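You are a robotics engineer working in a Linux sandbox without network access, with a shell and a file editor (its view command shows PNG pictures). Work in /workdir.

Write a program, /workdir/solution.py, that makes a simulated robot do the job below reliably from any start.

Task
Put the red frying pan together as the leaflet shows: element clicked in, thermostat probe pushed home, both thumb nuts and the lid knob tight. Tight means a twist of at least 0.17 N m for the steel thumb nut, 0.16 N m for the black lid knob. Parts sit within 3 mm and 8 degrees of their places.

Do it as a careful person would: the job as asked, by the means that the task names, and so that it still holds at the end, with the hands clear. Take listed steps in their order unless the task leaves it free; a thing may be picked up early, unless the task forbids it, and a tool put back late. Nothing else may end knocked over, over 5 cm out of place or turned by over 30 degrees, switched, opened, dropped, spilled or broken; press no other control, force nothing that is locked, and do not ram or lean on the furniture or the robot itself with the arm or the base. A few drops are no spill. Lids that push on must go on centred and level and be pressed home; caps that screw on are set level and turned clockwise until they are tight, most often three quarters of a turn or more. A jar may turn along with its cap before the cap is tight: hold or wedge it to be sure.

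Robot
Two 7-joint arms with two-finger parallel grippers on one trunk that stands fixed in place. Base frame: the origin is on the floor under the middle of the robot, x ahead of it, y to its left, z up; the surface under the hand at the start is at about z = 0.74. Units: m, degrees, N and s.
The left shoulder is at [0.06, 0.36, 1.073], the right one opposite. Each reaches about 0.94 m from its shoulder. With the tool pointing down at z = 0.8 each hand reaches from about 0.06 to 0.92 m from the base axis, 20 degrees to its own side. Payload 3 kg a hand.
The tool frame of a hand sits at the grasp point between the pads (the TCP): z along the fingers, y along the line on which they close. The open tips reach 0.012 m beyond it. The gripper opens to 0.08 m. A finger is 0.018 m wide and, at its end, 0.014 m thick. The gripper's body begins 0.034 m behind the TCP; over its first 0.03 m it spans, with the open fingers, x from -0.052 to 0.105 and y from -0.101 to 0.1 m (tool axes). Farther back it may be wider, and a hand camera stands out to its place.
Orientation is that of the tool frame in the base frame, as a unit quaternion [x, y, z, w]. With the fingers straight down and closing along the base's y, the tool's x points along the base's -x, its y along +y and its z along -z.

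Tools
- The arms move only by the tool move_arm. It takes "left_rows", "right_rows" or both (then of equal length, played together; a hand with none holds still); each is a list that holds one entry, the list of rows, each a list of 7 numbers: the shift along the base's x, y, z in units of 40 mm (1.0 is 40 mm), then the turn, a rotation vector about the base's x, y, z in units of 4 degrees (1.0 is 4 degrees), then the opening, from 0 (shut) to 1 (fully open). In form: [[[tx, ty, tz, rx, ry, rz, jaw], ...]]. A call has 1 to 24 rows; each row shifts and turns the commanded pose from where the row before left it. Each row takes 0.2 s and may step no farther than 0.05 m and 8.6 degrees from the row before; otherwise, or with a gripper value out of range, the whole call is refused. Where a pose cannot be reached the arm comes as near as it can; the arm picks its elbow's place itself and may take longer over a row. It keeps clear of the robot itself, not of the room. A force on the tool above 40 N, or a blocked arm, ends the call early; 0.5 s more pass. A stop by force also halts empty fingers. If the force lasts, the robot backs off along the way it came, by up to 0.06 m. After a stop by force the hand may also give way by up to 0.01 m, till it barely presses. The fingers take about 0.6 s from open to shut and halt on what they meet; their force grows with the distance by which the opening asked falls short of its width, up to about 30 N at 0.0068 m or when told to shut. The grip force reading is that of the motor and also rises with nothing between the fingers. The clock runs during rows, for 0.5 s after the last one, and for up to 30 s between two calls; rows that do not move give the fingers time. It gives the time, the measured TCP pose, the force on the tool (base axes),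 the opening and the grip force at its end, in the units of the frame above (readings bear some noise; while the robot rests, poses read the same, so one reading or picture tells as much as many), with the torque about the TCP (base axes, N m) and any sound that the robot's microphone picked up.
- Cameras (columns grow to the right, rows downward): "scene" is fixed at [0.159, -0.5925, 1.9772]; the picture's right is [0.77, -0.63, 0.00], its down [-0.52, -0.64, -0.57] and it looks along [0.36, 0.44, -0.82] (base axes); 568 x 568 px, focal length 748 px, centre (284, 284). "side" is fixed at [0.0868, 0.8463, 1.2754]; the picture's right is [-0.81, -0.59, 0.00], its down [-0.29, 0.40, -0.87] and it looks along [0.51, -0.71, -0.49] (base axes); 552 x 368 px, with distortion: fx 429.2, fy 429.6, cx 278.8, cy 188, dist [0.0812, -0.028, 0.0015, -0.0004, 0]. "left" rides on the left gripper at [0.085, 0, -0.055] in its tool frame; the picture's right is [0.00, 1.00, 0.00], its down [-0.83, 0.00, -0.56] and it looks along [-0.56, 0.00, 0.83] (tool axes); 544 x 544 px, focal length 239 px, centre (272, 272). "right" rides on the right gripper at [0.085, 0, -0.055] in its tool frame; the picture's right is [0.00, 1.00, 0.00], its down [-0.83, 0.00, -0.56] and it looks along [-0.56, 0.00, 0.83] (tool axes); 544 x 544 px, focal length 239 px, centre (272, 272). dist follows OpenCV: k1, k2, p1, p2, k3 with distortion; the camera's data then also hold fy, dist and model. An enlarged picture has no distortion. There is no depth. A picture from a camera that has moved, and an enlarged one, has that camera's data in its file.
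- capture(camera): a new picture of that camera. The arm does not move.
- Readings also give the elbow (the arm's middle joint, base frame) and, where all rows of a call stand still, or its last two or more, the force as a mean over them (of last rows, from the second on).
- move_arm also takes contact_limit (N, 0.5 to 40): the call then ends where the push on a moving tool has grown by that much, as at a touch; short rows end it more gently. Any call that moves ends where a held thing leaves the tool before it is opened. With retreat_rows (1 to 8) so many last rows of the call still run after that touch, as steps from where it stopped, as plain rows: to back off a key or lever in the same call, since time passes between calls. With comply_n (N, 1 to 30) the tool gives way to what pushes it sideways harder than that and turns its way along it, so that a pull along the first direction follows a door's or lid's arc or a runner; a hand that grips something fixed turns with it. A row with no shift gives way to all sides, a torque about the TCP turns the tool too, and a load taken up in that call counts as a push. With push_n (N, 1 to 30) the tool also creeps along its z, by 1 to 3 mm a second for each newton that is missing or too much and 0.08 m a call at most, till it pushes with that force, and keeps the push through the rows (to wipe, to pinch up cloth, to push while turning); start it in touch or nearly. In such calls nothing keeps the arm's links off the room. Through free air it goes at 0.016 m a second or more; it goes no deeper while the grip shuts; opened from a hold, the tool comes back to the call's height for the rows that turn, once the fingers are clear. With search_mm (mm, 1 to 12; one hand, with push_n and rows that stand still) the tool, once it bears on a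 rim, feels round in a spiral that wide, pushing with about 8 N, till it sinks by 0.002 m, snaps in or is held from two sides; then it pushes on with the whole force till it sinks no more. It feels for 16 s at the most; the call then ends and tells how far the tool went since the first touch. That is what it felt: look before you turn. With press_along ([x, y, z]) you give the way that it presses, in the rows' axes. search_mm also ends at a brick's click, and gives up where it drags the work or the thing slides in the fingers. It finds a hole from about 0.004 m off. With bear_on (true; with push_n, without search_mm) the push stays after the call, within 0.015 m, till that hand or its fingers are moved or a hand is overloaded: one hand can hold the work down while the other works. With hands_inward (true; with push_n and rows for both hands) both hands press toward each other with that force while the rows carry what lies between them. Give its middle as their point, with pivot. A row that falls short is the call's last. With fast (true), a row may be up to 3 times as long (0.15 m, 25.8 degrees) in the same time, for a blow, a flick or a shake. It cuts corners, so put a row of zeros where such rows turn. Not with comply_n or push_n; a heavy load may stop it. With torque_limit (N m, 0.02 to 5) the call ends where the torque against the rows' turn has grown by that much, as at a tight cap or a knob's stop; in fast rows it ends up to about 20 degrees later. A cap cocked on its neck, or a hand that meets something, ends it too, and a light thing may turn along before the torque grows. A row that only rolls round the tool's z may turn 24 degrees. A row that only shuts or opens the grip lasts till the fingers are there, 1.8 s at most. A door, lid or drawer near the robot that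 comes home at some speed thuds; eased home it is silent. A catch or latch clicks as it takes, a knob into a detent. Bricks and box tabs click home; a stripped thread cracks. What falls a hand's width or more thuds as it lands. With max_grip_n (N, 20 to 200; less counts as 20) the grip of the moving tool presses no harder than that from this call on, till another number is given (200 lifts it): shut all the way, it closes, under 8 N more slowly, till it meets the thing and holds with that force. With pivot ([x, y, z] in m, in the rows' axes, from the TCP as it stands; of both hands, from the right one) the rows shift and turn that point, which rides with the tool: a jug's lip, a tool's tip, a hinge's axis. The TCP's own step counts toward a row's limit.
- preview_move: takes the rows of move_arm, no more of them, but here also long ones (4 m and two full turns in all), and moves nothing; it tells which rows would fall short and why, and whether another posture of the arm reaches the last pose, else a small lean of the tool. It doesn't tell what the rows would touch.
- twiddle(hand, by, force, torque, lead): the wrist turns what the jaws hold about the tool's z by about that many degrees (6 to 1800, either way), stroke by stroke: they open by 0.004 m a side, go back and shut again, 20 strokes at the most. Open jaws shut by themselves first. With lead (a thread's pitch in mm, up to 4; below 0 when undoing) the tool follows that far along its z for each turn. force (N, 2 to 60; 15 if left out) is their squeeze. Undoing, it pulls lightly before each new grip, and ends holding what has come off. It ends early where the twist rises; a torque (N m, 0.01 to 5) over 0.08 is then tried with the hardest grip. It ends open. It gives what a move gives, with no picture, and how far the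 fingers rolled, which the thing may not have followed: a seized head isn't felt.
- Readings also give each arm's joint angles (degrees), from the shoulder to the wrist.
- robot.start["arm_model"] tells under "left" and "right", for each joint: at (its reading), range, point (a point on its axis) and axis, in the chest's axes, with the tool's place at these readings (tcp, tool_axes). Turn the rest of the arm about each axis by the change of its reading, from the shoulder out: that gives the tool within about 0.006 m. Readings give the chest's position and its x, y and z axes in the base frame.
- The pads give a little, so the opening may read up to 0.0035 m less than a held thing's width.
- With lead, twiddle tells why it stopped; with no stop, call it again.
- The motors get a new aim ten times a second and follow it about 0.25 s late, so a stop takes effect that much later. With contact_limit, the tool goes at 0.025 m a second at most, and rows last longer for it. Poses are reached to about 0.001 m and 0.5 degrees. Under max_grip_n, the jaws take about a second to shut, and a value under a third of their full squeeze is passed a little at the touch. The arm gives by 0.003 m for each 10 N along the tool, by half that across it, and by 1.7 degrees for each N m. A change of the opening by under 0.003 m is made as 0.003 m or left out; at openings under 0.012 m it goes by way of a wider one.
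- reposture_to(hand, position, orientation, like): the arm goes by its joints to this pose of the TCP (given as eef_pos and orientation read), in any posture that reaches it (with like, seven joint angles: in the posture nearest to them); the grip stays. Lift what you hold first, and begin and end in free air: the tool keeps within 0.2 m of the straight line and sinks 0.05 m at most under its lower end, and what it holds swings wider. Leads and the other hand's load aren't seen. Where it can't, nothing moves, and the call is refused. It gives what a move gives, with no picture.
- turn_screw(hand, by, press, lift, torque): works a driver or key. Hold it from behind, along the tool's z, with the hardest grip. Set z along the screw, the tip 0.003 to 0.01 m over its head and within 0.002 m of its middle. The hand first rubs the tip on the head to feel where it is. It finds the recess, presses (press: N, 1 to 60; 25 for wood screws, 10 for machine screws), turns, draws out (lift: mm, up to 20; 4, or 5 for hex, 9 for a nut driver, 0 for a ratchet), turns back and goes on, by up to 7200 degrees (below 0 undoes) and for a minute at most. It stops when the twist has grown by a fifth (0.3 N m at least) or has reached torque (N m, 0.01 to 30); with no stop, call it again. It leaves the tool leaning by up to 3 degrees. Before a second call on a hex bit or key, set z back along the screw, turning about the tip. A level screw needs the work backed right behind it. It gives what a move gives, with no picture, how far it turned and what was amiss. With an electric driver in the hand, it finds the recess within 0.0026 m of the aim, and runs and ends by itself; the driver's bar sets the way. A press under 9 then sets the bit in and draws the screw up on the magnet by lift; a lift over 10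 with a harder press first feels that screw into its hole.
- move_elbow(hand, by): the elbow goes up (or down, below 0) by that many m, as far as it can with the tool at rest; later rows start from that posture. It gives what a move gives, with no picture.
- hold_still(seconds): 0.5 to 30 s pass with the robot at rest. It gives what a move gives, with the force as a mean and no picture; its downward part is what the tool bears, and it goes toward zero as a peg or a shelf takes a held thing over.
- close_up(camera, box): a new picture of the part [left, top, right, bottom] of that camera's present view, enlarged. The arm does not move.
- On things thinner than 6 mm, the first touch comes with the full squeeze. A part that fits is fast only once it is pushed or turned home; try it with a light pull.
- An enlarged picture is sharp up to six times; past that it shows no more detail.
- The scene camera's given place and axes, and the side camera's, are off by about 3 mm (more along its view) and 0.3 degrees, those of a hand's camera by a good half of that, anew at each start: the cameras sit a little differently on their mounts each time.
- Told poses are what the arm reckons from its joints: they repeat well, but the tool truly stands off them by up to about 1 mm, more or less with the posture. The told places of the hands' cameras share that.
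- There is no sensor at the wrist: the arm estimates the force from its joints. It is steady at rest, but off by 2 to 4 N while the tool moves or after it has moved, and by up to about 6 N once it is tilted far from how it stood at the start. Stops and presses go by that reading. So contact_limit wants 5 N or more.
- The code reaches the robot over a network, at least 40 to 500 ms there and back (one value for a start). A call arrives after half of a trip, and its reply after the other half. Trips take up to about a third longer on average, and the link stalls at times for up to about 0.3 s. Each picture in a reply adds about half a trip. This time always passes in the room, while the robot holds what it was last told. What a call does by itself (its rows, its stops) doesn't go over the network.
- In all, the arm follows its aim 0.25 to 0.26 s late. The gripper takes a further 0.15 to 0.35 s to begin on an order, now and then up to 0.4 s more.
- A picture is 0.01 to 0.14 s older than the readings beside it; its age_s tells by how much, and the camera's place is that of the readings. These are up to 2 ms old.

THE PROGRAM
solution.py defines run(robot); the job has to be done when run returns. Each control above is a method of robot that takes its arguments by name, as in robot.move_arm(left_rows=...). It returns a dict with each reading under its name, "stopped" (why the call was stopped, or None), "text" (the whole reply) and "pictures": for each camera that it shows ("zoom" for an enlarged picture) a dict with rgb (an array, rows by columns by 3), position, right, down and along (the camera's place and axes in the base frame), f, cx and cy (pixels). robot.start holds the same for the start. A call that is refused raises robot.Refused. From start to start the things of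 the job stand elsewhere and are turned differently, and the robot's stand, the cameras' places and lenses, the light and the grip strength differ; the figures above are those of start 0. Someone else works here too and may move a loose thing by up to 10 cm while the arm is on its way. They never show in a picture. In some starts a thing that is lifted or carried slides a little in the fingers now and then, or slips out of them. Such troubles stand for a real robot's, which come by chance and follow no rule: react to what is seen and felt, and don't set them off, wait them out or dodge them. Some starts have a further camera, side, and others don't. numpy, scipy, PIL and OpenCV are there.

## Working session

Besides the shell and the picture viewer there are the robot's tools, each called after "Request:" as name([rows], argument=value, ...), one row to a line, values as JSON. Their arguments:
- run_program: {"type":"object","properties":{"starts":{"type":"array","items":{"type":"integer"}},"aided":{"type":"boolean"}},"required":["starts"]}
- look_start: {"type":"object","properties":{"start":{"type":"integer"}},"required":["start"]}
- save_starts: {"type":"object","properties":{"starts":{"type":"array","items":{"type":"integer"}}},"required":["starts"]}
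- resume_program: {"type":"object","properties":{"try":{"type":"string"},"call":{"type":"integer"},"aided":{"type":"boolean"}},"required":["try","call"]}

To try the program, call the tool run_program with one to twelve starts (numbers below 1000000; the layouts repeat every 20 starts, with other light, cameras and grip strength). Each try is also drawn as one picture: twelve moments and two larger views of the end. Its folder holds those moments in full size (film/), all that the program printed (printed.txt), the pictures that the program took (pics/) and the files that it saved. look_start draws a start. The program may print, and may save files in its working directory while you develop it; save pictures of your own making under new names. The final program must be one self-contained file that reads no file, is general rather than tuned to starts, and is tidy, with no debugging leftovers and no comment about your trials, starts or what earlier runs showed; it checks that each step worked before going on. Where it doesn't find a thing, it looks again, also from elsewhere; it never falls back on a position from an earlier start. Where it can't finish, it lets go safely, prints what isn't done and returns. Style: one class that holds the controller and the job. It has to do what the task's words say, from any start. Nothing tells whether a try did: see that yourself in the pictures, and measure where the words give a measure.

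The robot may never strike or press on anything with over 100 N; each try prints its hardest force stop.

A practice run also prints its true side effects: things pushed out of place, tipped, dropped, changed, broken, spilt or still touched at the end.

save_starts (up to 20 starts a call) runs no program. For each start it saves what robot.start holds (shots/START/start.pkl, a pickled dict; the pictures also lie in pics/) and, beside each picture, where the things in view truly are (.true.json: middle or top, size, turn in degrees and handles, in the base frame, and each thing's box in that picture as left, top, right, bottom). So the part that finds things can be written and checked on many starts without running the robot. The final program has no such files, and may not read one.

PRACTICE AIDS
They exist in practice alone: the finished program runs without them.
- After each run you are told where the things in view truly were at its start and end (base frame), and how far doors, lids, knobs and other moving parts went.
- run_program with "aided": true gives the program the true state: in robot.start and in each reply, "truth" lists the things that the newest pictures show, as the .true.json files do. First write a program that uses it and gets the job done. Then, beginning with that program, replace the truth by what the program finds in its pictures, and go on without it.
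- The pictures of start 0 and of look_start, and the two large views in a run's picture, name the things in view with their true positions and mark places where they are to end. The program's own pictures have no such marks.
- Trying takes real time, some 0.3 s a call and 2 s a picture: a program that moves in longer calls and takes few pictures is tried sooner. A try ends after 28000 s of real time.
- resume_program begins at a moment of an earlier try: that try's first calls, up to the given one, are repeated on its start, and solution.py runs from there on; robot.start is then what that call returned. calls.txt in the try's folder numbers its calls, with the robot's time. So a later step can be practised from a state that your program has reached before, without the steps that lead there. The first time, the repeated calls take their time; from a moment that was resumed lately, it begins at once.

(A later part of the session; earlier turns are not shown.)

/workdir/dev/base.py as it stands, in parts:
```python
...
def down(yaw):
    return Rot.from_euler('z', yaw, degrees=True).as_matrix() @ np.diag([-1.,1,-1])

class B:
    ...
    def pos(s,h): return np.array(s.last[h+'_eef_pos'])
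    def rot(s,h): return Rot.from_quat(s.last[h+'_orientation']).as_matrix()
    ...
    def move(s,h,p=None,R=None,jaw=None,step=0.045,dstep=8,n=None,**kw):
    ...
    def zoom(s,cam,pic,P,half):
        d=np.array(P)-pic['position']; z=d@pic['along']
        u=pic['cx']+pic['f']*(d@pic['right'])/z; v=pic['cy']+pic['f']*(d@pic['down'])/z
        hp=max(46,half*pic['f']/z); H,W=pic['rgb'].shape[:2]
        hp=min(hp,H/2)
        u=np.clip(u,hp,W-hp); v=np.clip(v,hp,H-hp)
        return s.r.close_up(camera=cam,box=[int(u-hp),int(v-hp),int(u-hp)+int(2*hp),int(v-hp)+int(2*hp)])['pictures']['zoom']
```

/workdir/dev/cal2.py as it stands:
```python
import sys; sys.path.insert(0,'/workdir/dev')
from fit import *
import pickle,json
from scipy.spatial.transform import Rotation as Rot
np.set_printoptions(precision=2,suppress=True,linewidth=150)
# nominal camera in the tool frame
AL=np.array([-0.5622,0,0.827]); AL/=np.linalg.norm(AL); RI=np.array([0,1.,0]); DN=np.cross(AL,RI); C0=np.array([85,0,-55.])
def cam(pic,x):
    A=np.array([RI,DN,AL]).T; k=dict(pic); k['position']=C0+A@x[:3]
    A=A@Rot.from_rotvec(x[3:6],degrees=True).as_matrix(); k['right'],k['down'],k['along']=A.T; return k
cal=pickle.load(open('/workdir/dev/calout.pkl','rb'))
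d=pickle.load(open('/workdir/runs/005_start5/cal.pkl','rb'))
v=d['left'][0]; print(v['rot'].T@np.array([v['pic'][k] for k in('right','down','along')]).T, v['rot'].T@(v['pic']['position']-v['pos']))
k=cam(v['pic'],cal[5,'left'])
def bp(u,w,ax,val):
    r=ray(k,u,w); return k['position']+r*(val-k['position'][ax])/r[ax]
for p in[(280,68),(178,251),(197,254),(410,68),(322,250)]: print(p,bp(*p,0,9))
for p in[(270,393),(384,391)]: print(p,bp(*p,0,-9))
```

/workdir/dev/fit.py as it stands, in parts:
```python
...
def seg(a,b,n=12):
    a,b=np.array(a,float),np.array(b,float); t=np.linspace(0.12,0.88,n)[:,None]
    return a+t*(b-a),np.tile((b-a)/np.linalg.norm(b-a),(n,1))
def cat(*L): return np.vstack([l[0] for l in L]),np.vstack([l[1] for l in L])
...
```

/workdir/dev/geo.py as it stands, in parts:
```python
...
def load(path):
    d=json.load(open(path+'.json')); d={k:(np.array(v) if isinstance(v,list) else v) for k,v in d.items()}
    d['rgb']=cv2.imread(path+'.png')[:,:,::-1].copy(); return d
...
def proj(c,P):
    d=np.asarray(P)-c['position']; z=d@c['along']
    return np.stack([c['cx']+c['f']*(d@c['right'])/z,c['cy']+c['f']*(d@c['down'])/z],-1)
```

```bash
cd /workdir; cat >> dev/cal2.py <<'E'
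print((v['rot'].T@(v['pic']['position']-v['pos'])*1000))
def fmodel(m,sg):
    # m: y1a,y1b (side seam at tip, rear), zt, y2a,y2b,zr
    E=[seg((8.75,m[0],10.3),(8.75,m[1],-4.6),20),seg((8.75,m[2],m[4]),(-8.75,m[3],m[4]),20),seg((8.75,48,m[5]),(8.75,40,m[5]),12)]
    P,T=cat(*E); F=np.array([1,sg,1]); 
    return P*F,T*F*sg
def look(k,P,T):
    uv=proj(k,P)-0.5; t=proj(k,P+T*.01)-0.5-uv; t/=np.linalg.norm(t,axis=1)[:,None]
    return uv,np.c_[t[:,1],-t[:,0]]
POL=np.r_[np.ones(40),-np.ones(12)]
def edges(pic,sg,m,sc):
    g=cv2.GaussianBlur(np.sqrt(pic['rgb'].astype(np.float32).mean(2)),(0,0),1.0 if sc>1 else 0.5)
    uv,n=look(cam(pic,np.zeros(6)),*fmodel(m,sg)); n=n*POL[:,None]
    gx,gy=cv2.Sobel(g,-1,1,0),cv2.Sobel(g,-1,0,1)
    R=int(13*sc); sh=np.stack(np.meshgrid(np.arange(-R,R+1),np.arange(-R,R+1)),-1).reshape(-1,2)
    I=np.clip(np.round(uv[None]+sh[:,None]).astype(int),0,543)
    S=np.clip(gx[I[...,1],I[...,0]]*n[:,0]+gy[I[...,1],I[...,0]]*n[:,1],-4,4).sum(1)
    uv=uv+sh[S.argmax()]; s=np.arange(-1.2*sc-1.5,1.2*sc+1.5,.05); X=uv[:,None]+s[None,:,None]*n[:,None]
    pr=map_coordinates(g,[X[...,1],X[...,0]],order=3); dd=pr[:,20:]-pr[:,:-20]
    return uv+s[10:-10][dd.argmax(1)][:,None]*n,n,S.max()/len(uv)
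m0=np.array([48.7,49.2,47.9,48.4,-4.6,10.3])
obs=[]
for s in (5,17,11,12):
    d=pickle.load(open(f'/workdir/runs/005_start{s}/cal.pkl','rb'))
    for h in d: obs.append(((s,h),[(d[h][i]['pic'],sg,edges(d[h][i]['pic'],sg,m0,5.44)) for i,sg in((0,-1),(1,1))],cal[s,h]))
for s in range(20):
    d=pickle.load(open(f'/workdir/shots/{s}/start.pkl','rb'))
    for h in('left','right'): obs.append(((s,h),[(d['pictures'][h],sg,edges(d['pictures'][h],sg,m0,1)) for sg in(-1,1)],None))
def one(o,m,x):
    return np.concatenate([((look(cam(pic,x),*fmodel(m,sg))[0]-e[0])*e[1]).sum(1)*(95/pic['f']) for pic,sg,e in o[1]])
def solve(o,m):
    r=least_squares(lambda x:np.r_[one(o,m,x)/0.05,x[:3]/2,x[3:]/0.15],np.zeros(6),loss='soft_l1'); return r
def tcp(x):  # where the camera sees the TCP, as error in tool axes
    A=np.array([RI,DN,AL]).T; B=A@Rot.from_rotvec(x[3:6],degrees=True).as_matrix()
    return A@(B.T@(np.array([0,0,3])-C0-A@x[:3]))+C0-[0,0,3]
def res(z):
    m=z[:6]; X=z[6:].reshape(-1,6)
    return np.concatenate([np.r_[one(o,m,x)/0.05,(tcp(x)-tcp(o[2]))/[.15,.15,1],(x[3:]-o[2][3:])/0.08] for o,x in zip(obs[:8],X)])
r=least_squares(res,np.r_[m0,np.concatenate([o[2] for o in obs[:8]])],loss='soft_l1'); m=r.x[:6]; print('model',m)
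T=[]
for o in obs:
    r=solve(o,m)
    if o[2] is not None: print(o[0],tcp(r.x),tcp(o[2]),r.x[3:],o[2][3:],np.median(abs(r.fun)).round(2),[round(e[2][2],1) for e in o[1]])
    else:
        T.append(np.r_[tcp(r.x),r.x[3:]])
        if o[0][0] in(5,17,11,12): print('  low',o[0],tcp(r.x))
T=np.array(T); print(T.mean(0),T.std(0),abs(T).max(0))
E
python3 dev/cal2.py | tail -20
```

```text
(384, 391) [ -9.   -40.13  -4.21]
[ 84.61   0.5  -54.53]
model [49.52 49.52 45.47 45.5  -6.92 11.46]
(5, 'left') [-0.55  1.74 -0.94] [-0.49  1.82 -0.11] [ 0.01 -0.25 -0.06] [-0.   -0.16 -0.03] 0.2 [np.float64(3.2), np.float64(3.3)]
(5, 'right') [-0.28 -0.31  1.07] [-0.45 -0.62  0.32] [-0.04  0.4   0.04] [0.04 0.11 0.04] 0.25 [np.float64(2.8), np.float64(2.9)]
(17, 'left') [-0.61 -0.44 -1.5 ] [-0.65 -0.49 -0.06] [ 0.07 -0.08 -0.25] [ 0.07  0.02 -0.17] 0.22 [np.float64(3.6), np.float64(2.9)]
(17, 'right') [ 0.76 -1.02  0.23] [ 0.89 -1.26 -1.01] [ 0.12  0.16 -0.05] [ 0.18  0.05 -0.22] 0.25 [np.float64(3.6), np.float64(3.0)]
(11, 'left') [ 0.39 -0.92 -0.47] [ 0.35 -1.1   0.48] [-0.15 -0.36 -0.09] [-0.14 -0.1  -0.24] 0.31 [np.float64(3.4), np.float64(3.4)]
(11, 'right') [-1.21 -1.62 -2.67] [-0.99 -1.77  0.01] [ 0.03  0.16 -0.05] [ 0.03  0.04 -0.11] 0.27 [np.float64(3.2), np.float64(3.2)]
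(12, 'left') [-1.62 -0.12 -0.67] [-1.51 -0.07  0.2 ] [-0.07 -0.11  0.01] [-0.03  0.04 -0.03] 0.22 [np.float64(3.7), np.float64(3.5)]
(12, 'right') [ 2.59  1.4  -3.89] [2.37 0.65 0.24] [0.14 0.01 0.18] [-0.07 -0.36 -0.19] 0.23 [np.float64(2.2), np.float64(2.4)]
  low (5, 'left') [-0.63  1.78 -0.91]
  low (5, 'right') [-0.41 -0.44  1.14]
  low (11, 'left') [ 0.05 -0.81 -0.32]
  low (11, 'right') [-1.59 -1.62 -2.57]
  low (12, 'left') [-2.1  -0.02 -0.52]
  low (12, 'right') [ 2.45  1.41 -3.83]
  low (17, 'left') [-0.7  -0.45 -1.46]
  low (17, 'right') [ 0.53 -0.97  0.34]
[-0.14 -0.07 -2.08  0.07  0.04 -0.03] [1.35 1.   2.02 0.14 0.17 0.11] [2.73 1.97 6.39 0.49 0.47 0.26]
```

```bash
cd /workdir; cat dev/base.py > solution.py; cat >> solution.py <<'E'
def run(robot):
    np.set_printoptions(precision=2,suppress=True)
    b=B(robot); h='right'
    def show(tag,r,goal,R=None):
        b.last=r
        e=Rot.from_matrix(b.rot(h)@(down(0) if R is None else R).T).as_rotvec(degrees=True)
        print(tag,r['time_s'],(b.pos(h)-goal)*1000,e,r[h+'_ft_force'],r['stopped'])
    def rows(d,n=1,rv=(0,0,0),tail=0,**kw):
        return robot.move_arm(right_rows=[[[*(np.array(d)/0.04/n).tolist(),*(np.array(rv)/4/n).tolist(),1.0]]*n+[[0,0,0,0,0,0,1.0]]*tail],**kw)
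    g=np.array([0.62,-0.03,0.86]); show('m',b.move(h,g,down(0)),g)
    for i in range(3): show('hold',robot.hold_still(seconds=0.5),g)
    print(robot.capture(camera=h).keys())
    show('zero',rows([0,0,0]),g)
    show('zero',rows([0,0,0]),g)
    for d in([0.1,0,0],[-0.1,0,0],[0,-0.1,0],[0,0.1,0]):
        g=g+d; show('open loop',rows(d,3),g); 
    show('hold',robot.hold_still(seconds=1),g)
    for d in([0.0003,0,0],[0.0003,0,0],[-0.0003,0,0],[0,0.0005,0],[0,-0.0005,0],[0,0,-0.02],[0,0,0.02]):
        g=g+d; show('small'+str(d),rows(d,1),g); show('hold',robot.hold_still(seconds=0.5),g)
    for i in range(4):
        show('servo',rows(g-b.pos(h),1,Rot.from_matrix(down(0)@b.rot(h).T).as_rotvec(degrees=True)),g)
    g=np.array([0.66,-0.03,0.77]); show('m',b.move(h,g,down(0)),g)
    r=rows([0,0,-0.03],10,contact_limit=6); show('touch',r,g); print(r['text'])
    r=robot.hold_still(seconds=1);show('hold',r,g); print(r['text'])
    show('zero',rows([0,0,0]),g)
    show('down2',rows([0,0,-0.002]),g)
    show('zero',rows([0,0,0]),g)
    show('zero',rows([0,0,0]),g)
    show('down2',rows([0,0,-0.002]),g)
    r=rows([0,0,0],3,push_n=10); show('push',r,g); print(r['text'])
    show('hold',robot.hold_still(seconds=1),g)
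    show('up',rows([0,0,0.02]),g)
    r=robot.preview_move(right_rows=[[[8,0,0,0,0,0,1]]]); print(r)
E
```

```text
(no output)
```

Request:
run_program(starts=[9])

```text
start 9: the program ran to its end; ended at 54 s after 42 calls; force stops 1, the hardest at 63 N; side effects: none; picture: runs/006_start9/film.png
truly, at the start (base frame, m): frying pan stand middle [0.524, 0.077, 0.783], turned -91.0 degrees; reflector dish middle [0.419, 0.42, 0.752], turned -95.0 degrees; red pan middle [0.588, 0.351, 0.772], turned -95.0 degrees; side handle middle [0.477, -0.18, 0.755], turned -91.0 degrees; side handle middle [0.399, -0.178, 0.755], turned -91.0 degrees; round glass lid middle [0.594, -0.306, 0.77], turned -91.0 degrees; grey thermostat probe middle [0.392, -0.289, 0.761], turned 105.0 degrees; heating element middle [0.416, 0.287, 0.755], turned -95.0 degrees; steel thumb nut middle [0.741, -0.203, 0.747], turned 167.0 degrees; steel thumb nut middle [0.575, -0.086, 0.747], turned 45.0 degrees; black lid knob middle [0.366, -0.372, 0.759], turned 96.0 degrees; frying pan leaflet middle [0.845, 0.157, 0.873], turned -80.0 degrees; white enamel tray middle [0.512, 0.357, 0.746], turned -95.0 degrees; cream enamel tray middle [0.52, -0.266, 0.746], turned -91.0 degrees
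truly, at the end (base frame, m): frying pan stand middle [0.524, 0.077, 0.783], turned -91.0 degrees; reflector dish middle [0.419, 0.42, 0.752], turned -95.0 degrees; red pan middle [0.588, 0.351, 0.772], turned -95.0 degrees; side handle middle [0.477, -0.18, 0.755], turned -91.0 degrees; side handle middle [0.399, -0.178, 0.755], turned -91.0 degrees; round glass lid middle [0.594, -0.306, 0.77], turned -91.0 degrees; grey thermostat probe middle [0.392, -0.289, 0.761], turned 105.0 degrees; heating element middle [0.416, 0.287, 0.755], turned -95.0 degrees; steel thumb nut middle [0.741, -0.203, 0.747], turned 167.0 degrees; steel thumb nut middle [0.575, -0.086, 0.747], turned 45.0 degrees; black lid knob middle [0.366, -0.372, 0.759], turned 96.0 degrees; frying pan leaflet middle [0.845, 0.157, 0.873], turned -80.0 degrees; cream enamel tray middle [0.52, -0.266, 0.746], turned -91.0 degrees; white enamel tray middle [0.512, 0.357, 0.746], turned -95.0 degrees
eft_wrist_torque: [-0.1, -0.22, -0.04]
left_grip_width: 0.08
left_finger_force: 0.0
left_joint angles: [16.2, 11.7, 3.7, 110.8, -0.9, 57.4, 20.3]
left_elbow: [0.198, 0.315, 1.366]
right_eef_pos: [0.6394, -0.0296, 0.8186]
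right_orientation: [-0.002, 1.0, 0.0, -0.003]
right_ft_force: [-0.4, -1.0, -0.2]
right_mean force: [-0.53, -1.08, 0.19]
right_wrist_torque: [0.13, -0.05, 0.04]
right_grip_width: 0.08
right_finger_force: 0.1
right_joint angles: [22.2, 40.3, 8.2, 99.1, -7.8, 41.4, 34.2]
right_elbow: [0.302, -0.248, 1.261]
chest position: [0.0001, -0.0001, 1.073]
chest axes: [[1.0, 0.0, 0.0], [0.0, 1.0, 0.0], [0.0, 0.0, 1.0]]
stops so far: 1, the hardest at 63 N
zero 44.7 [-20.6   0.4  48.6] [0.   0.34 0.23] [-0.5, -1.0, 0.0] None
down2 45.8 [-20.5   0.5  48.3] [0.23 0.23 0.34] [-1.6, -2.1, 3.2] None
zero 46.9 [-20.5   0.5  48.3] [0.34 0.34 0.34] [-1.4, -2.0, 3.0] None
zero 48.0 [-20.5   0.5  48.3] [0.34 0.34 0.34] [-1.4, -2.1, 3.0] None
down2 49.1 [-20.3   0.6  48.1] [0.46 0.34 0.46] [-3.1, -3.9, 7.0] None
push 50.5 [-20.3   0.5  47.9] [0.8  0.23 0.46] [-2.8, -3.4, 10.0] None
time_s: 50.5
left_eef_pos: [0.6258, 0.1575, 1.0221]
left_orientation: [-0.001, 1.0, 0.0, 0.001]
left_ft_force: [-1.1, 0.8, -0.4]
left_mean force: [-1.05, 0.85, -0.41]
left_wrist_torque: [-0.1, -0.22, -0.03]
left_grip_width: 0.08
left_finger_force: 0.1
left_joint angles: [16.2, 11.7, 3.7, 110.8, -0.9, 57.4, 20.3]
left_elbow: [0.198, 0.314, 1.3661]
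right_eef_pos: [0.6397, -0.0295, 0.8179]
right_orientation: [-0.004, 1.0, 0.007, -0.002]
right_ft_force: [-2.8, -3.4, 10.0]
right_mean force: [-2.64, -3.34, 9.17]
right_wrist_torque: [0.6, 0.07, 0.14]
right_grip_width: 0.0798
right_finger_force: 0.0
right_joint angles: [21.7, 40.4, 8.6, 99.4, -7.3, 40.6, 33.4]
right_elbow: [0.303, -0.25, 1.2609]
right joints allow a turn about the tool's z of: [120.0, -270.0]
chest position: [-0.0002, -0.0002, 1.073]
chest axes: [[1.0, 0.0, 0.0003], [0.0, 1.0, 0.0001], [-0.0003, -0.0001, 1.0]]
stops so far: 1, the hardest at 63 N
hold 52.4 [-20.5   0.5  47.7] [0.92 0.23 0.46] [-3.0, -3.4, 10.5] None
up 53.7 [-20.3   0.1  62. ] [ 0.23  0.23 -0.11] [-0.8, 0.2, -0.9] None
{'stopped': None, 'text': 'right hand would fall short: row 1 (row 1: the arm is stretched; short by 0.164 m and 0.0 degrees; no clear posture reaches the last pose from here)', 'right hand would fall short': 'row 1 (row 1: the arm is stretched; short by 0.164 m and 0.0 degrees; no clear posture reaches the last pose from here)', 'pictures': {}}
```

```bash
cd /workdir; grep -v -E '^(left_|right_|chest|time_s)' runs/006_start9/printed.txt | cut -c1-330 | head -48
```

```text
m 2.7 [0.2 0.8 0.8] [-0.11  0.    0.  ] [-0.2, -1.1, 0.1] None
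hold 4.0 [-0.2  0.1  0.7] [0. 0. 0.] [-0.2, -0.8, -0.1] None
hold 5.4 [-0.2  0.1  0.7] [0. 0. 0.] [-0.2, -0.8, -0.1] None
hold 6.8 [-0.2  0.1  0.7] [0. 0. 0.] [-0.2, -0.8, -0.1] None
dict_keys(['stopped', 'text', 'taken', 'pictures'])
zero 8.5 [-0.2  0.1  0.7] [0. 0. 0.] [-0.2, -0.8, 0.0] None
zero 9.6 [-0.2  0.1  0.7] [0. 0. 0.] [-0.2, -0.9, -0.1] None
open loop 11.1 [0.1 0.  0.9] [0.   0.23 0.11] [-1.1, -0.7, -0.6] None
open loop 12.5 [-0.2  0.   0.7] [ 0.11 -0.34  0.  ] [-0.1, -0.6, -0.5] None
open loop 14.0 [-0.6 -0.2  0.1] [ 0.23 -0.11  0.11] [-0.5, 0.1, 0.0] None
open loop 15.5 [-0.2 -0.4  0.3] [-0.11  0.    0.  ] [0.3, 0.1, -0.4] None
hold 17.4 [0.  0.1 0.6] [0. 0. 0.] [-0.3, 0.3, 0.0] None
small[0.0003, 0, 0] 18.5 [-0.3  0.1  0.6] [0. 0. 0.] [-0.2, 0.3, 0.1] None
hold 19.8 [-0.3  0.1  0.6] [0. 0. 0.] [-0.2, 0.3, 0.0] None
small[0.0003, 0, 0] 20.9 [-0.6  0.1  0.6] [0. 0. 0.] [-0.3, 0.2, 0.0] None
hold 22.3 [-0.6  0.1  0.6] [0. 0. 0.] [-0.3, 0.2, 0.0] None
small[-0.0003, 0, 0] 23.4 [-0.3  0.1  0.6] [0. 0. 0.] [-0.3, 0.2, 0.0] None
hold 24.7 [-0.3  0.1  0.6] [0. 0. 0.] [-0.3, 0.2, 0.0] None
small[0, 0.0005, 0] 25.8 [-0.3 -0.4  0.6] [0. 0. 0.] [-0.3, 0.2, 0.0] None
hold 27.1 [-0.3 -0.4  0.6] [0. 0. 0.] [-0.2, 0.2, 0.0] None
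small[0, -0.0005, 0] 28.3 [-0.3  0.1  0.6] [0. 0. 0.] [-0.2, 0.2, 0.0] None
hold 29.6 [-0.3  0.1  0.6] [0. 0. 0.] [-0.2, 0.2, 0.0] None
small[0, 0, -0.02] 30.7 [0.  0.4 1.1] [0.11 0.   0.  ] [-0.4, -0.2, -0.3] None
hold 32.1 [-0.1  0.3  1. ] [0. 0. 0.] [-0.4, -0.3, -0.6] None
small[0, 0, 0.02] 33.1 [-0.3 -0.1  0.5] [0.   0.   0.11] [-0.6, -1.0, -1.2] None
hold 34.5 [-0.2  0.   0.5] [0. 0. 0.] [-0.5, -1.0, -1.1] None
servo 35.6 [-0.3  0.  -0.5] [0. 0. 0.] [-0.8, -1.1, -0.8] None
servo 36.7 [0.4 0.1 0.2] [0. 0. 0.] [-1.3, -1.4, -1.4] None
servo 37.8 [0.5 0.3 0.5] [0. 0. 0.] [-1.2, -1.3, -1.2] None
servo 38.9 [-0.2 -0.5 -0.4] [0. 0. 0.] [-1.1, -1.0, -1.3] None
STOP stopped in row 3 (right hand): the force on the tool passed its limit at 63 N (the readings are from after the stop); the commanded pose is now the measured one
m 40.3 [-20.5  -0.8  48.3] [0.11 0.11 0.11] [-1.0, -2.7, 1.3] stopped in row 3 (right hand): the force on the tool passed its limit at 63 N (the readings are from after the stop); the commanded pose is now the measured one
touch 41.7 [-20.8   0.4  48.4] [0.34 0.   0.23] [-0.6, -0.9, 0.2] stopped in row 3 (right hand): the force on the tool changed by as much as was asked; the commanded pose now lies on the row's line, as far along as the tool got
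right joints allow a turn about the tool's z of: [120.0, -270.0]
stops so far: 1, the hardest at 63 N
stopped in row 3 (right hand): the force on the tool changed by as much as was asked; the commanded pose now lies on the row's line, as far along as the tool got
hold 43.6 [-20.6   0.4  48.6] [0.   0.34 0.23] [-0.4, -1.0, -0.2] None
stops so far: 1, the hardest at 63 N
zero 44.7 [-20.6   0.4  48.6] [0.   0.34 0.23] [-0.5, -1.0, 0.0] None
down2 45.8 [-20.5   0.5  48.3] [0.23 0.23 0.34] [-1.6, -2.1, 3.2] None
zero 46.9 [-20.5   0.5  48.3] [0.34 0.34 0.34] [-1.4, -2.0, 3.0] None
zero 48.0 [-20.5   0.5  48.3] [0.34 0.34 0.34] [-1.4, -2.1, 3.0] None
down2 49.1 [-20.3   0.6  48.1] [0.46 0.34 0.46] [-3.1, -3.9, 7.0] None
push 50.5 [-20.3   0.5  47.9] [0.8  0.23 0.46] [-2.8, -3.4, 10.0] None
right joints allow a turn about the tool's z of: [120.0, -270.0]
stops so far: 1, the hardest at 63 N
hold 52.4 [-20.5   0.5  47.7] [0.92 0.23 0.46] [-3.0, -3.4, 10.5] None
up 53.7 [-20.3   0.1  62. ] [ 0.23  0.23 -0.11] [-0.8, 0.2, -0.9] None
```

```bash
cd /workdir; cat dev/base.py > solution.py; cat >> solution.py <<'E'
def run(robot):
    b=B(robot); data=[]; T={}
    for t in robot.start['truth']: T[t['name'],tuple(t['centre'])]=t
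    R=Rot.from_euler('y',12,degrees=True).as_matrix()@down(0)
    b.move('right',[0.3,-0.5,1.12],down(0))
    for h,y in(('left',0.33),('right',-0.17)):
        for x in(0.43,0.66):
            b.move(h,np.array([x,y,1.14])-R@[0.085,0,-0.055],R); b.last=robot.hold_still(seconds=0.5)
            r=robot.capture(camera=h); pic=r['pictures'][h]
            for t in r['truth']: T[t['name'],tuple(t['centre'])]=t
            e=dict(h=h,pic=pic,zooms=[],w=b.last[h+'_grip_width'])
            if x<0.5: e['fingers']=[robot.close_up(camera=h,box=bx)['pictures']['zoom'] for bx in([105,325,205,425],[339,325,439,425])]
            for t in r['truth']:
                c=t['centre']
                if t['size'][0]<0.08 and h=='right' and (c[0]<0.58)==(x<0.5): e['zooms'].append((t,b.zoom(h,pic,c,0.03)))
            data.append(e)
        b.move(h,[0.3,0.55 if h=='left' else -0.5,1.12],down(0))
    pickle.dump((data,list(T.values())),open('sv.pkl','wb'))
E
```

```text
(no output)
```

Request:
run_program(starts=[20,21,22,23,24,25,26,27,28,29], aided=true)

```text
start 20: the program ran to its end; ended at 28 s after 25 calls; force stops 0; side effects: none; picture: runs/007_start20/film.png
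truly, at the start (base frame, m): frying pan stand middle [0.706, 0.113, 0.783], turned 162.0 degrees; reflector dish middle [0.575, 0.508, 0.752], turned -91.0 degrees; red pan middle [0.748, 0.449, 0.772], turned -91.0 degrees; side handle middle [0.621, -0.124, 0.755], turned -90.0 degrees; side handle middle [0.543, -0.124, 0.755], turned -90.0 degrees; round glass lid middle [0.74, -0.248, 0.77], turned -90.0 degrees; grey thermostat probe middle [0.566, -0.219, 0.761], turned 32.0 degrees; heating element middle [0.58, 0.375, 0.755], turned -91.0 degrees; steel thumb nut middle [0.785, -0.112, 0.751], turned -90.0 degrees; steel thumb nut middle [0.705, -0.112, 0.751], turned -90.0 degrees; black lid knob middle [0.521, -0.357, 0.755], turned -134.0 degrees; white enamel tray middle [0.672, 0.45, 0.746], turned -91.0 degrees; cream enamel tray middle [0.665, -0.21, 0.746], turned -90.0 degrees; frying pan leaflet middle [0.983, 0.189, 0.873], turned -91.0 degrees
truly, at the end (base frame, m): frying pan stand middle [0.706, 0.113, 0.783], turned 162.0 degrees; reflector dish middle [0.575, 0.508, 0.752], turned -91.0 degrees; red pan middle [0.748, 0.449, 0.772], turned -91.0 degrees; side handle middle [0.621, -0.124, 0.755], turned -90.0 degrees; side handle middle [0.543, -0.124, 0.755], turned -90.0 degrees; round glass lid middle [0.74, -0.248, 0.77], turned -90.0 degrees; grey thermostat probe middle [0.566, -0.219, 0.761], turned 32.0 degrees; heating element middle [0.58, 0.375, 0.755], turned -91.0 degrees; steel thumb nut middle [0.785, -0.112, 0.751], turned -90.0 degrees; steel thumb nut middle [0.705, -0.112, 0.751], turned -90.0 degrees; black lid knob middle [0.521, -0.357, 0.755], turned -134.0 degrees

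start 21: the program ran to its end; ended at 23 s after 25 calls; force stops 0; side effects: none; picture: runs/007_start21/film.png
truly, at the start (base frame, m): frying pan stand middle [0.494, 0.142, 0.783], turned -105.0 degrees; reflector dish middle [0.403, 0.502, 0.752], turned -92.0 degrees; red pan middle [0.574, 0.439, 0.772], turned -92.0 degrees; side handle middle [0.466, -0.129, 0.755], turned -90.0 degrees; side handle middle [0.379, -0.133, 0.755], turned 111.0 degrees; round glass lid middle [0.585, -0.253, 0.77], turned -90.0 degrees; grey thermostat probe middle [0.424, -0.241, 0.761], turned 36.0 degrees; heating element middle [0.405, 0.369, 0.755], turned -92.0 degrees; steel thumb nut middle [0.795, -0.129, 0.747], turned -44.0 degrees; steel thumb nut middle [0.557, -0.044, 0.747], turned -25.0 degrees; black lid knob middle [0.37, -0.328, 0.759], turned -88.0 degrees; frying pan leaflet middle [0.845, 0.18, 0.873], turned -74.0 degrees; cream enamel tray middle [0.51, -0.215, 0.746], turned -90.0 degrees; white enamel tray middle [0.498, 0.442, 0.746], turned -92.0 degrees
truly, at the end (base frame, m): frying pan stand middle [0.494, 0.142, 0.783], turned -105.0 degrees; reflector dish middle [0.403, 0.502, 0.752], turned -92.0 degrees; red pan middle [0.574, 0.439, 0.772], turned -92.0 degrees; side handle middle [0.466, -0.129, 0.755], turned -90.0 degrees; side handle middle [0.379, -0.133, 0.755], turned 111.0 degrees; round glass lid middle [0.585, -0.253, 0.77], turned -90.0 degrees; grey thermostat probe middle [0.424, -0.241, 0.761], turned 36.0 degrees; heating element middle [0.405, 0.369, 0.755], turned -92.0 degrees; steel thumb nut middle [0.795, -0.129, 0.747], turned -44.0 degrees; steel thumb nut middle [0.557, -0.044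, 0.747], turned -25.0 degrees; black lid knob middle [0.37, -0.328, 0.759], turned -88.0 degrees; white enamel tray middle [0.498, 0.442, 0.746], turned -92.0 degrees

start 22: the program ran to its end; ended at 27 s after 25 calls; force stops 0; side effects: none; picture: runs/007_start22/film.png
truly, at the start (base frame, m): frying pan stand middle [0.612, 0.092, 0.783], turned 77.0 degrees; reflector dish middle [0.529, 0.426, 0.752], turned -88.0 degrees; red pan middle [0.705, 0.376, 0.772], turned -88.0 degrees; side handle middle [0.571, -0.174, 0.755], turned -90.0 degrees; side handle middle [0.493, -0.174, 0.755], turned -90.0 degrees; round glass lid middle [0.69, -0.298, 0.77], turned -90.0 degrees; grey thermostat probe middle [0.526, -0.275, 0.761], turned -90.0 degrees; heating element middle [0.541, 0.294, 0.755], turned -88.0 degrees; steel thumb nut middle [0.772, -0.148, 0.751], turned -78.0 degrees; steel thumb nut middle [0.641, -0.15, 0.751], turned 77.0 degrees; black lid knob middle [0.506, -0.337, 0.759], turned 22.0 degrees; cream enamel tray middle [0.615, -0.26, 0.746], turned -90.0 degrees; white enamel tray middle [0.629, 0.374, 0.746], turned -88.0 degrees; frying pan leaflet middle [0.949, 0.114, 0.873], turned -92.0 degrees
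truly, at the end (base frame, m): frying pan stand middle [0.612, 0.092, 0.783], turned 77.0 degrees; reflector dish middle [0.529, 0.426, 0.752], turned -88.0 degrees; red pan middle [0.705, 0.376, 0.772], turned -88.0 degrees; side handle middle [0.571, -0.174, 0.755], turned -90.0 degrees; side handle middle [0.493, -0.174, 0.755], turned -90.0 degrees; round glass lid middle [0.69, -0.298, 0.77], turned -90.0 degrees; grey thermostat probe middle [0.526, -0.275, 0.761], turned -90.0 degrees; heating element middle [0.541, 0.294, 0.755], turned -88.0 degrees; steel thumb nut middle [0.772, -0.148, 0.751], turned -78.0 degrees; steel thumb nut middle [0.641, -0.15, 0.751], turned 77.0 degrees; black lid knob middle [0.506, -0.337, 0.759], turned 22.0 degrees

start 23: the program ran to its end; ended at 26 s after 25 calls; force stops 0; side effects: none; picture: runs/007_start23/film.png
truly, at the start (base frame, m): frying pan stand middle [0.593, 0.068, 0.783], turned -99.0 degrees; reflector dish middle [0.458, 0.448, 0.752], turned -82.0 degrees; red pan middle [0.638, 0.418, 0.772], turned -82.0 degrees; side handle middle [0.515, -0.182, 0.755], turned -92.0 degrees; side handle middle [0.437, -0.179, 0.755], turned -92.0 degrees; round glass lid middle [0.63, -0.31, 0.77], turned -92.0 degrees; grey thermostat probe middle [0.471, -0.285, 0.761], turned -141.0 degrees; heating element middle [0.485, 0.318, 0.755], turned -82.0 degrees; steel thumb nut middle [0.762, -0.217, 0.747], turned -50.0 degrees; steel thumb nut middle [0.657, -0.093, 0.747], turned -10.0 degrees; black lid knob middle [0.453, -0.384, 0.759], turned 23.0 degrees; cream enamel tray middle [0.556, -0.269, 0.746], turned -92.0 degrees; frying pan leaflet middle [0.879, 0.087,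 0.873], turned -92.0 degrees
truly, at the end (base frame, m): frying pan stand middle [0.593, 0.068, 0.783], turned -99.0 degrees; reflector dish middle [0.458, 0.448, 0.752], turned -82.0 degrees; red pan middle [0.638, 0.418, 0.772], turned -82.0 degrees; side handle middle [0.515, -0.182, 0.755], turned -92.0 degrees; side handle middle [0.437, -0.179, 0.755], turned -92.0 degrees; round glass lid middle [0.63, -0.31, 0.77], turned -92.0 degrees; grey thermostat probe middle [0.471, -0.285, 0.761], turned -141.0 degrees; heating element middle [0.485, 0.318, 0.755], turned -82.0 degrees; steel thumb nut middle [0.762, -0.217, 0.747], turned -50.0 degrees; steel thumb nut middle [0.657, -0.093, 0.747], turned -10.0 degrees; black lid knob middle [0.453, -0.384, 0.759], turned 23.0 degrees

start 24: the program ran to its end; ended at 25 s after 25 calls; force stops 0; side effects: none; picture: runs/007_start24/film.png
truly, at the start (base frame, m): frying pan stand middle [0.458, 0.078, 0.783], turned 179.0 degrees; reflector dish middle [0.423, 0.427, 0.752], turned -89.0 degrees; red pan middle [0.599, 0.376, 0.772], turned -89.0 degrees; side handle middle [0.471, -0.174, 0.755], turned -90.0 degrees; side handle middle [0.382, -0.162, 0.755], turned 80.0 degrees; round glass lid middle [0.59, -0.298, 0.77], turned -90.0 degrees; grey thermostat probe middle [0.426, -0.275, 0.761], turned -90.0 degrees; heating element middle [0.434, 0.295, 0.755], turned -89.0 degrees; steel thumb nut middle [0.651, -0.182, 0.751], turned 88.0 degrees; steel thumb nut middle [0.61, -0.074, 0.747], turned 168.0 degrees; black lid knob middle [0.428, -0.335, 0.759], turned -73.0 degrees; cream enamel tray middle [0.515, -0.26, 0.746], turned -90.0 degrees; white enamel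 tray middle [0.523, 0.374, 0.746], turned -89.0 degrees; frying pan leaflet middle [0.852, 0.085, 0.873], turned -97.0 degrees
truly, at the end (base frame, m): frying pan stand middle [0.458, 0.078, 0.783], turned 179.0 degrees; reflector dish middle [0.423, 0.427, 0.752], turned -89.0 degrees; red pan middle [0.599, 0.376, 0.772], turned -89.0 degrees; side handle middle [0.471, -0.174, 0.755], turned -90.0 degrees; side handle middle [0.382, -0.162, 0.755], turned 80.0 degrees; round glass lid middle [0.59, -0.298, 0.77], turned -90.0 degrees; grey thermostat probe middle [0.426, -0.275, 0.761], turned -90.0 degrees; heating element middle [0.434, 0.295, 0.755], turned -89.0 degrees; steel thumb nut middle [0.651, -0.182, 0.751], turned 88.0 degrees; steel thumb nut middle [0.61, -0.074, 0.747], turned 168.0 degrees; black lid knob middle [0.428, -0.335, 0.759], turned -73.0 degrees

start 25: the program ran to its end; ended at 28 s after 25 calls; force stops 0; side effects: none; picture: runs/007_start25/film.png
truly, at the start (base frame, m): frying pan stand middle [0.45, 0.102, 0.783], turned -100.0 degrees; reflector dish middle [0.378, 0.479, 0.752], turned -91.0 degrees; red pan middle [0.551, 0.419, 0.772], turned -91.0 degrees; side handle middle [0.419, -0.137, 0.755], turned -89.0 degrees; side handle middle [0.341, -0.138, 0.755], turned -89.0 degrees; round glass lid middle [0.54, -0.26, 0.77], turned -89.0 degrees; grey thermostat probe middle [0.343, -0.24, 0.761], turned 164.0 degrees; heating element middle [0.384, 0.345, 0.755], turned -91.0 degrees; steel thumb nut middle [0.61, -0.059, 0.747], turned 92.0 degrees; steel thumb nut middle [0.439, -0.047, 0.747], turned 142.0 degrees; black lid knob middle [0.311, -0.324, 0.759], turned 94.0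 degrees; frying pan leaflet middle [0.787, 0.08, 0.873], turned -94.0 degrees; cream enamel tray middle [0.464, -0.222, 0.746], turned -89.0 degrees; white enamel tray middle [0.475, 0.421, 0.746], turned -91.0 degrees
truly, at the end (base frame, m): frying pan stand middle [0.45, 0.102, 0.783], turned -100.0 degrees; reflector dish middle [0.378, 0.479, 0.752], turned -91.0 degrees; red pan middle [0.551, 0.419, 0.772], turned -91.0 degrees; side handle middle [0.419, -0.137, 0.755], turned -89.0 degrees; side handle middle [0.341, -0.138, 0.755], turned -89.0 degrees; round glass lid middle [0.54, -0.26, 0.77], turned -89.0 degrees; grey thermostat probe middle [0.343, -0.24, 0.761], turned 164.0 degrees; heating element middle [0.384, 0.345, 0.755], turned -91.0 degrees; steel thumb nut middle [0.61, -0.059, 0.747], turned 92.0 degrees; steel thumb nut middle [0.439, -0.047, 0.747], turned 142.0 degrees; black lid knob middle [0.311, -0.324, 0.759], turned 94.0 degrees; white enamel tray middle [0.475, 0.421, 0.746], turned -91.0 degrees

start 26: the program ran to its end; ended at 29 s after 25 calls; force stops 0; side effects: none; picture: runs/007_start26/film.png
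truly, at the start (base frame, m): frying pan stand middle [0.509, 0.23, 0.783], turned 85.0 degrees; reflector dish middle [0.412, 0.601, 0.752], turned -91.0 degrees; red pan middle [0.584, 0.541, 0.772], turned -91.0 degrees; side handle middle [0.505, 0.068, 0.751], turned -16.0 degrees; side handle middle [0.39, -0.029, 0.755], turned -90.0 degrees; round glass lid middle [0.588, -0.151, 0.77], turned -90.0 degrees; grey thermostat probe middle [0.423, -0.129, 0.761], turned -90.0 degrees; heating element middle [0.417, 0.468, 0.755], turned -91.0 degrees; steel thumb nut middle [0.632, -0.015, 0.751], turned -90.0 degrees; steel thumb nut middle [0.552, -0.015, 0.751], turned -90.0 degrees; black lid knob middle [0.403, -0.209, 0.759], turned -90.0 degrees; cream enamel tray middle [0.513, -0.114, 0.746], turned -90.0 degrees; white enamel tray middle [0.509, 0.543, 0.746], turned -91.0 degrees; frying pan leaflet middle [0.842, 0.136, 0.873], turned -89.0 degrees
truly, at the end (base frame, m): frying pan stand middle [0.509, 0.23, 0.783], turned 85.0 degrees; reflector dish middle [0.412, 0.601, 0.752], turned -91.0 degrees; red pan middle [0.584, 0.541, 0.772], turned -91.0 degrees; side handle middle [0.505, 0.068, 0.751], turned -16.0 degrees; side handle middle [0.39, -0.029, 0.755], turned -90.0 degrees; round glass lid middle [0.588, -0.151, 0.77], turned -90.0 degrees; grey thermostat probe middle [0.423, -0.129, 0.761], turned -90.0 degrees; heating element middle [0.417, 0.468, 0.755], turned -91.0 degrees; steel thumb nut middle [0.632, -0.015, 0.751], turned -90.0 degrees; steel thumb nut middle [0.552, -0.015, 0.751], turned -90.0 degrees; black lid knob middle [0.403, -0.209, 0.759], turned -90.0 degrees; white enamel tray middle [0.509, 0.543,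 0.746], turned -91.0 degrees

start 27: the program ran to its end; ended at 22 s after 25 calls; force stops 0; side effects: none; picture: runs/007_start27/film.png
truly, at the start (base frame, m): frying pan stand middle [0.497, 0.13, 0.783], turned -133.0 degrees; reflector dish middle [0.427, 0.521, 0.752], turned -92.0 degrees; red pan middle [0.598, 0.458, 0.772], turned -92.0 degrees; side handle middle [0.471, -0.124, 0.755], turned -90.0 degrees; side handle middle [0.393, -0.124, 0.755], turned -90.0 degrees; round glass lid middle [0.59, -0.248, 0.77], turned -90.0 degrees; grey thermostat probe middle [0.426, -0.225, 0.761], turned -90.0 degrees; heating element middle [0.429, 0.388, 0.755], turned -92.0 degrees; steel thumb nut middle [0.75, -0.194, 0.747], turned -105.0 degrees; steel thumb nut middle [0.554, -0.091, 0.751], turned 105.0 degrees; black lid knob middle [0.419, -0.328, 0.759], turned -115.0 degrees; cream enamel tray middle [0.515, -0.21, 0.746], turned -90.0 degrees; frying pan leaflet middle [0.828, 0.124, 0.873], turned -91.0 degrees; white enamel tray middle [0.522, 0.461, 0.746], turned -92.0 degrees
truly, at the end (base frame, m): frying pan stand middle [0.497, 0.13, 0.783], turned -133.0 degrees; reflector dish middle [0.427, 0.521, 0.752], turned -92.0 degrees; red pan middle [0.598, 0.458, 0.772], turned -92.0 degrees; side handle middle [0.471, -0.124, 0.755], turned -90.0 degrees; side handle middle [0.393, -0.124, 0.755], turned -90.0 degrees; round glass lid middle [0.59, -0.248, 0.77], turned -90.0 degrees; grey thermostat probe middle [0.426, -0.225, 0.761], turned -90.0 degrees; heating element middle [0.429, 0.388, 0.755], turned -92.0 degrees; steel thumb nut middle [0.75, -0.194, 0.747], turned -105.0 degrees; steel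 thumb nut middle [0.554, -0.091, 0.751], turned 105.0 degrees; black lid knob middle [0.419, -0.328, 0.759], turned -115.0 degrees; white enamel tray middle [0.522, 0.461, 0.746], turned -92.0 degrees

start 28: the program ran to its end; ended at 29 s after 25 calls; force stops 0; side effects: none; picture: runs/007_start28/film.png
truly, at the start (base frame, m): frying pan stand middle [0.455, 0.177, 0.783], turned -86.0 degrees; reflector dish middle [0.359, 0.56, 0.752], turned -87.0 degrees; red pan middle [0.536, 0.512, 0.772], turned -87.0 degrees; side handle middle [0.414, -0.076, 0.755], turned -90.0 degrees; side handle middle [0.336, -0.077, 0.755], turned -90.0 degrees; round glass lid middle [0.533, -0.2, 0.77], turned -90.0 degrees; grey thermostat probe middle [0.369, -0.177, 0.761], turned -90.0 degrees; heating element middle [0.373, 0.428, 0.755], turned -87.0 degrees; steel thumb nut middle [0.662, -0.144, 0.747], turned 45.0 degrees; steel thumb nut middle [0.531, 0.014, 0.747], turned -91.0 degrees; black lid knob middle [0.313, -0.275, 0.759], turned 26.0 degrees; frying pan leaflet middle [0.793, 0.253, 0.873], turned -81.0 degrees; cream enamel tray middle [0.458, -0.162, 0.746], turned -90.0 degrees; white enamel tray middle [0.46, 0.509, 0.746], turned -87.0 degrees
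truly, at the end (base frame, m): frying pan stand middle [0.455, 0.177, 0.783], turned -86.0 degrees; reflector dish middle [0.359, 0.56, 0.752], turned -87.0 degrees; red pan middle [0.536, 0.512, 0.772], turned -87.0 degrees; side handle middle [0.414, -0.076, 0.755], turned -90.0 degrees; side handle middle [0.336, -0.077, 0.755], turned -90.0 degrees; round glass lid middle [0.533, -0.2, 0.77], turned -90.0 degrees; grey thermostat probe middle [0.369, -0.177, 0.761], turned -90.0 degrees; heating element middle [0.373, 0.428, 0.755], turned -87.0 degrees; steel thumb nut middle [0.662, -0.144, 0.747], turned 45.0 degrees; steel thumb nut middle [0.531, 0.014, 0.747], turned -91.0 degrees; black lid knob middle [0.313, -0.275, 0.759], turned 26.0 degrees; white enamel tray middle [0.46, 0.509, 0.746], turned -87.0 degrees

start 29: the program ran to its end; ended at 25 s after 25 calls; force stops 0; side effects: none; picture: runs/007_start29/film.png
truly, at the start (base frame, m): frying pan stand middle [0.524, 0.077, 0.783], turned -91.0 degrees; reflector dish middle [0.419, 0.42, 0.752], turned -95.0 degrees; red pan middle [0.588, 0.351, 0.772], turned -95.0 degrees; side handle middle [0.477, -0.18, 0.755], turned -91.0 degrees; side handle middle [0.399, -0.178, 0.755], turned -91.0 degrees; round glass lid middle [0.594, -0.306, 0.77], turned -91.0 degrees; grey thermostat probe middle [0.392, -0.289, 0.761], turned 105.0 degrees; heating element middle [0.416, 0.287, 0.755], turned -95.0 degrees; steel thumb nut middle [0.741, -0.203, 0.747], turned 167.0 degrees; steel thumb nut middle [0.575, -0.086, 0.747], turned 45.0 degrees; black lid knob middle [0.366, -0.372, 0.759], turned 96.0 degrees; frying pan leaflet middle [0.845, 0.157, 0.873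], turned -80.0 degrees; cream enamel tray middle [0.52, -0.266, 0.746], turned -91.0 degrees; white enamel tray middle [0.512, 0.357, 0.746], turned -95.0 degrees
truly, at the end (base frame, m): frying pan stand middle [0.524, 0.077, 0.783], turned -91.0 degrees; reflector dish middle [0.419, 0.42, 0.752], turned -95.0 degrees; red pan middle [0.588, 0.351, 0.772], turned -95.0 degrees; side handle middle [0.477, -0.18, 0.755], turned -91.0 degrees; side handle middle [0.399, -0.178, 0.755], turned -91.0 degrees; round glass lid middle [0.594, -0.306, 0.77], turned -91.0 degrees; grey thermostat probe middle [0.392, -0.289, 0.761], turned 105.0 degrees; heating element middle [0.416, 0.287, 0.755], turned -95.0 degrees; steel thumb nut middle [0.741, -0.203, 0.747], turned 167.0 degrees; steel thumb nut middle [0.575, -0.086, 0.747], turned 45.0 degrees; black lid knob middle [0.366, -0.372, 0.759], turned 96.0 degrees
```

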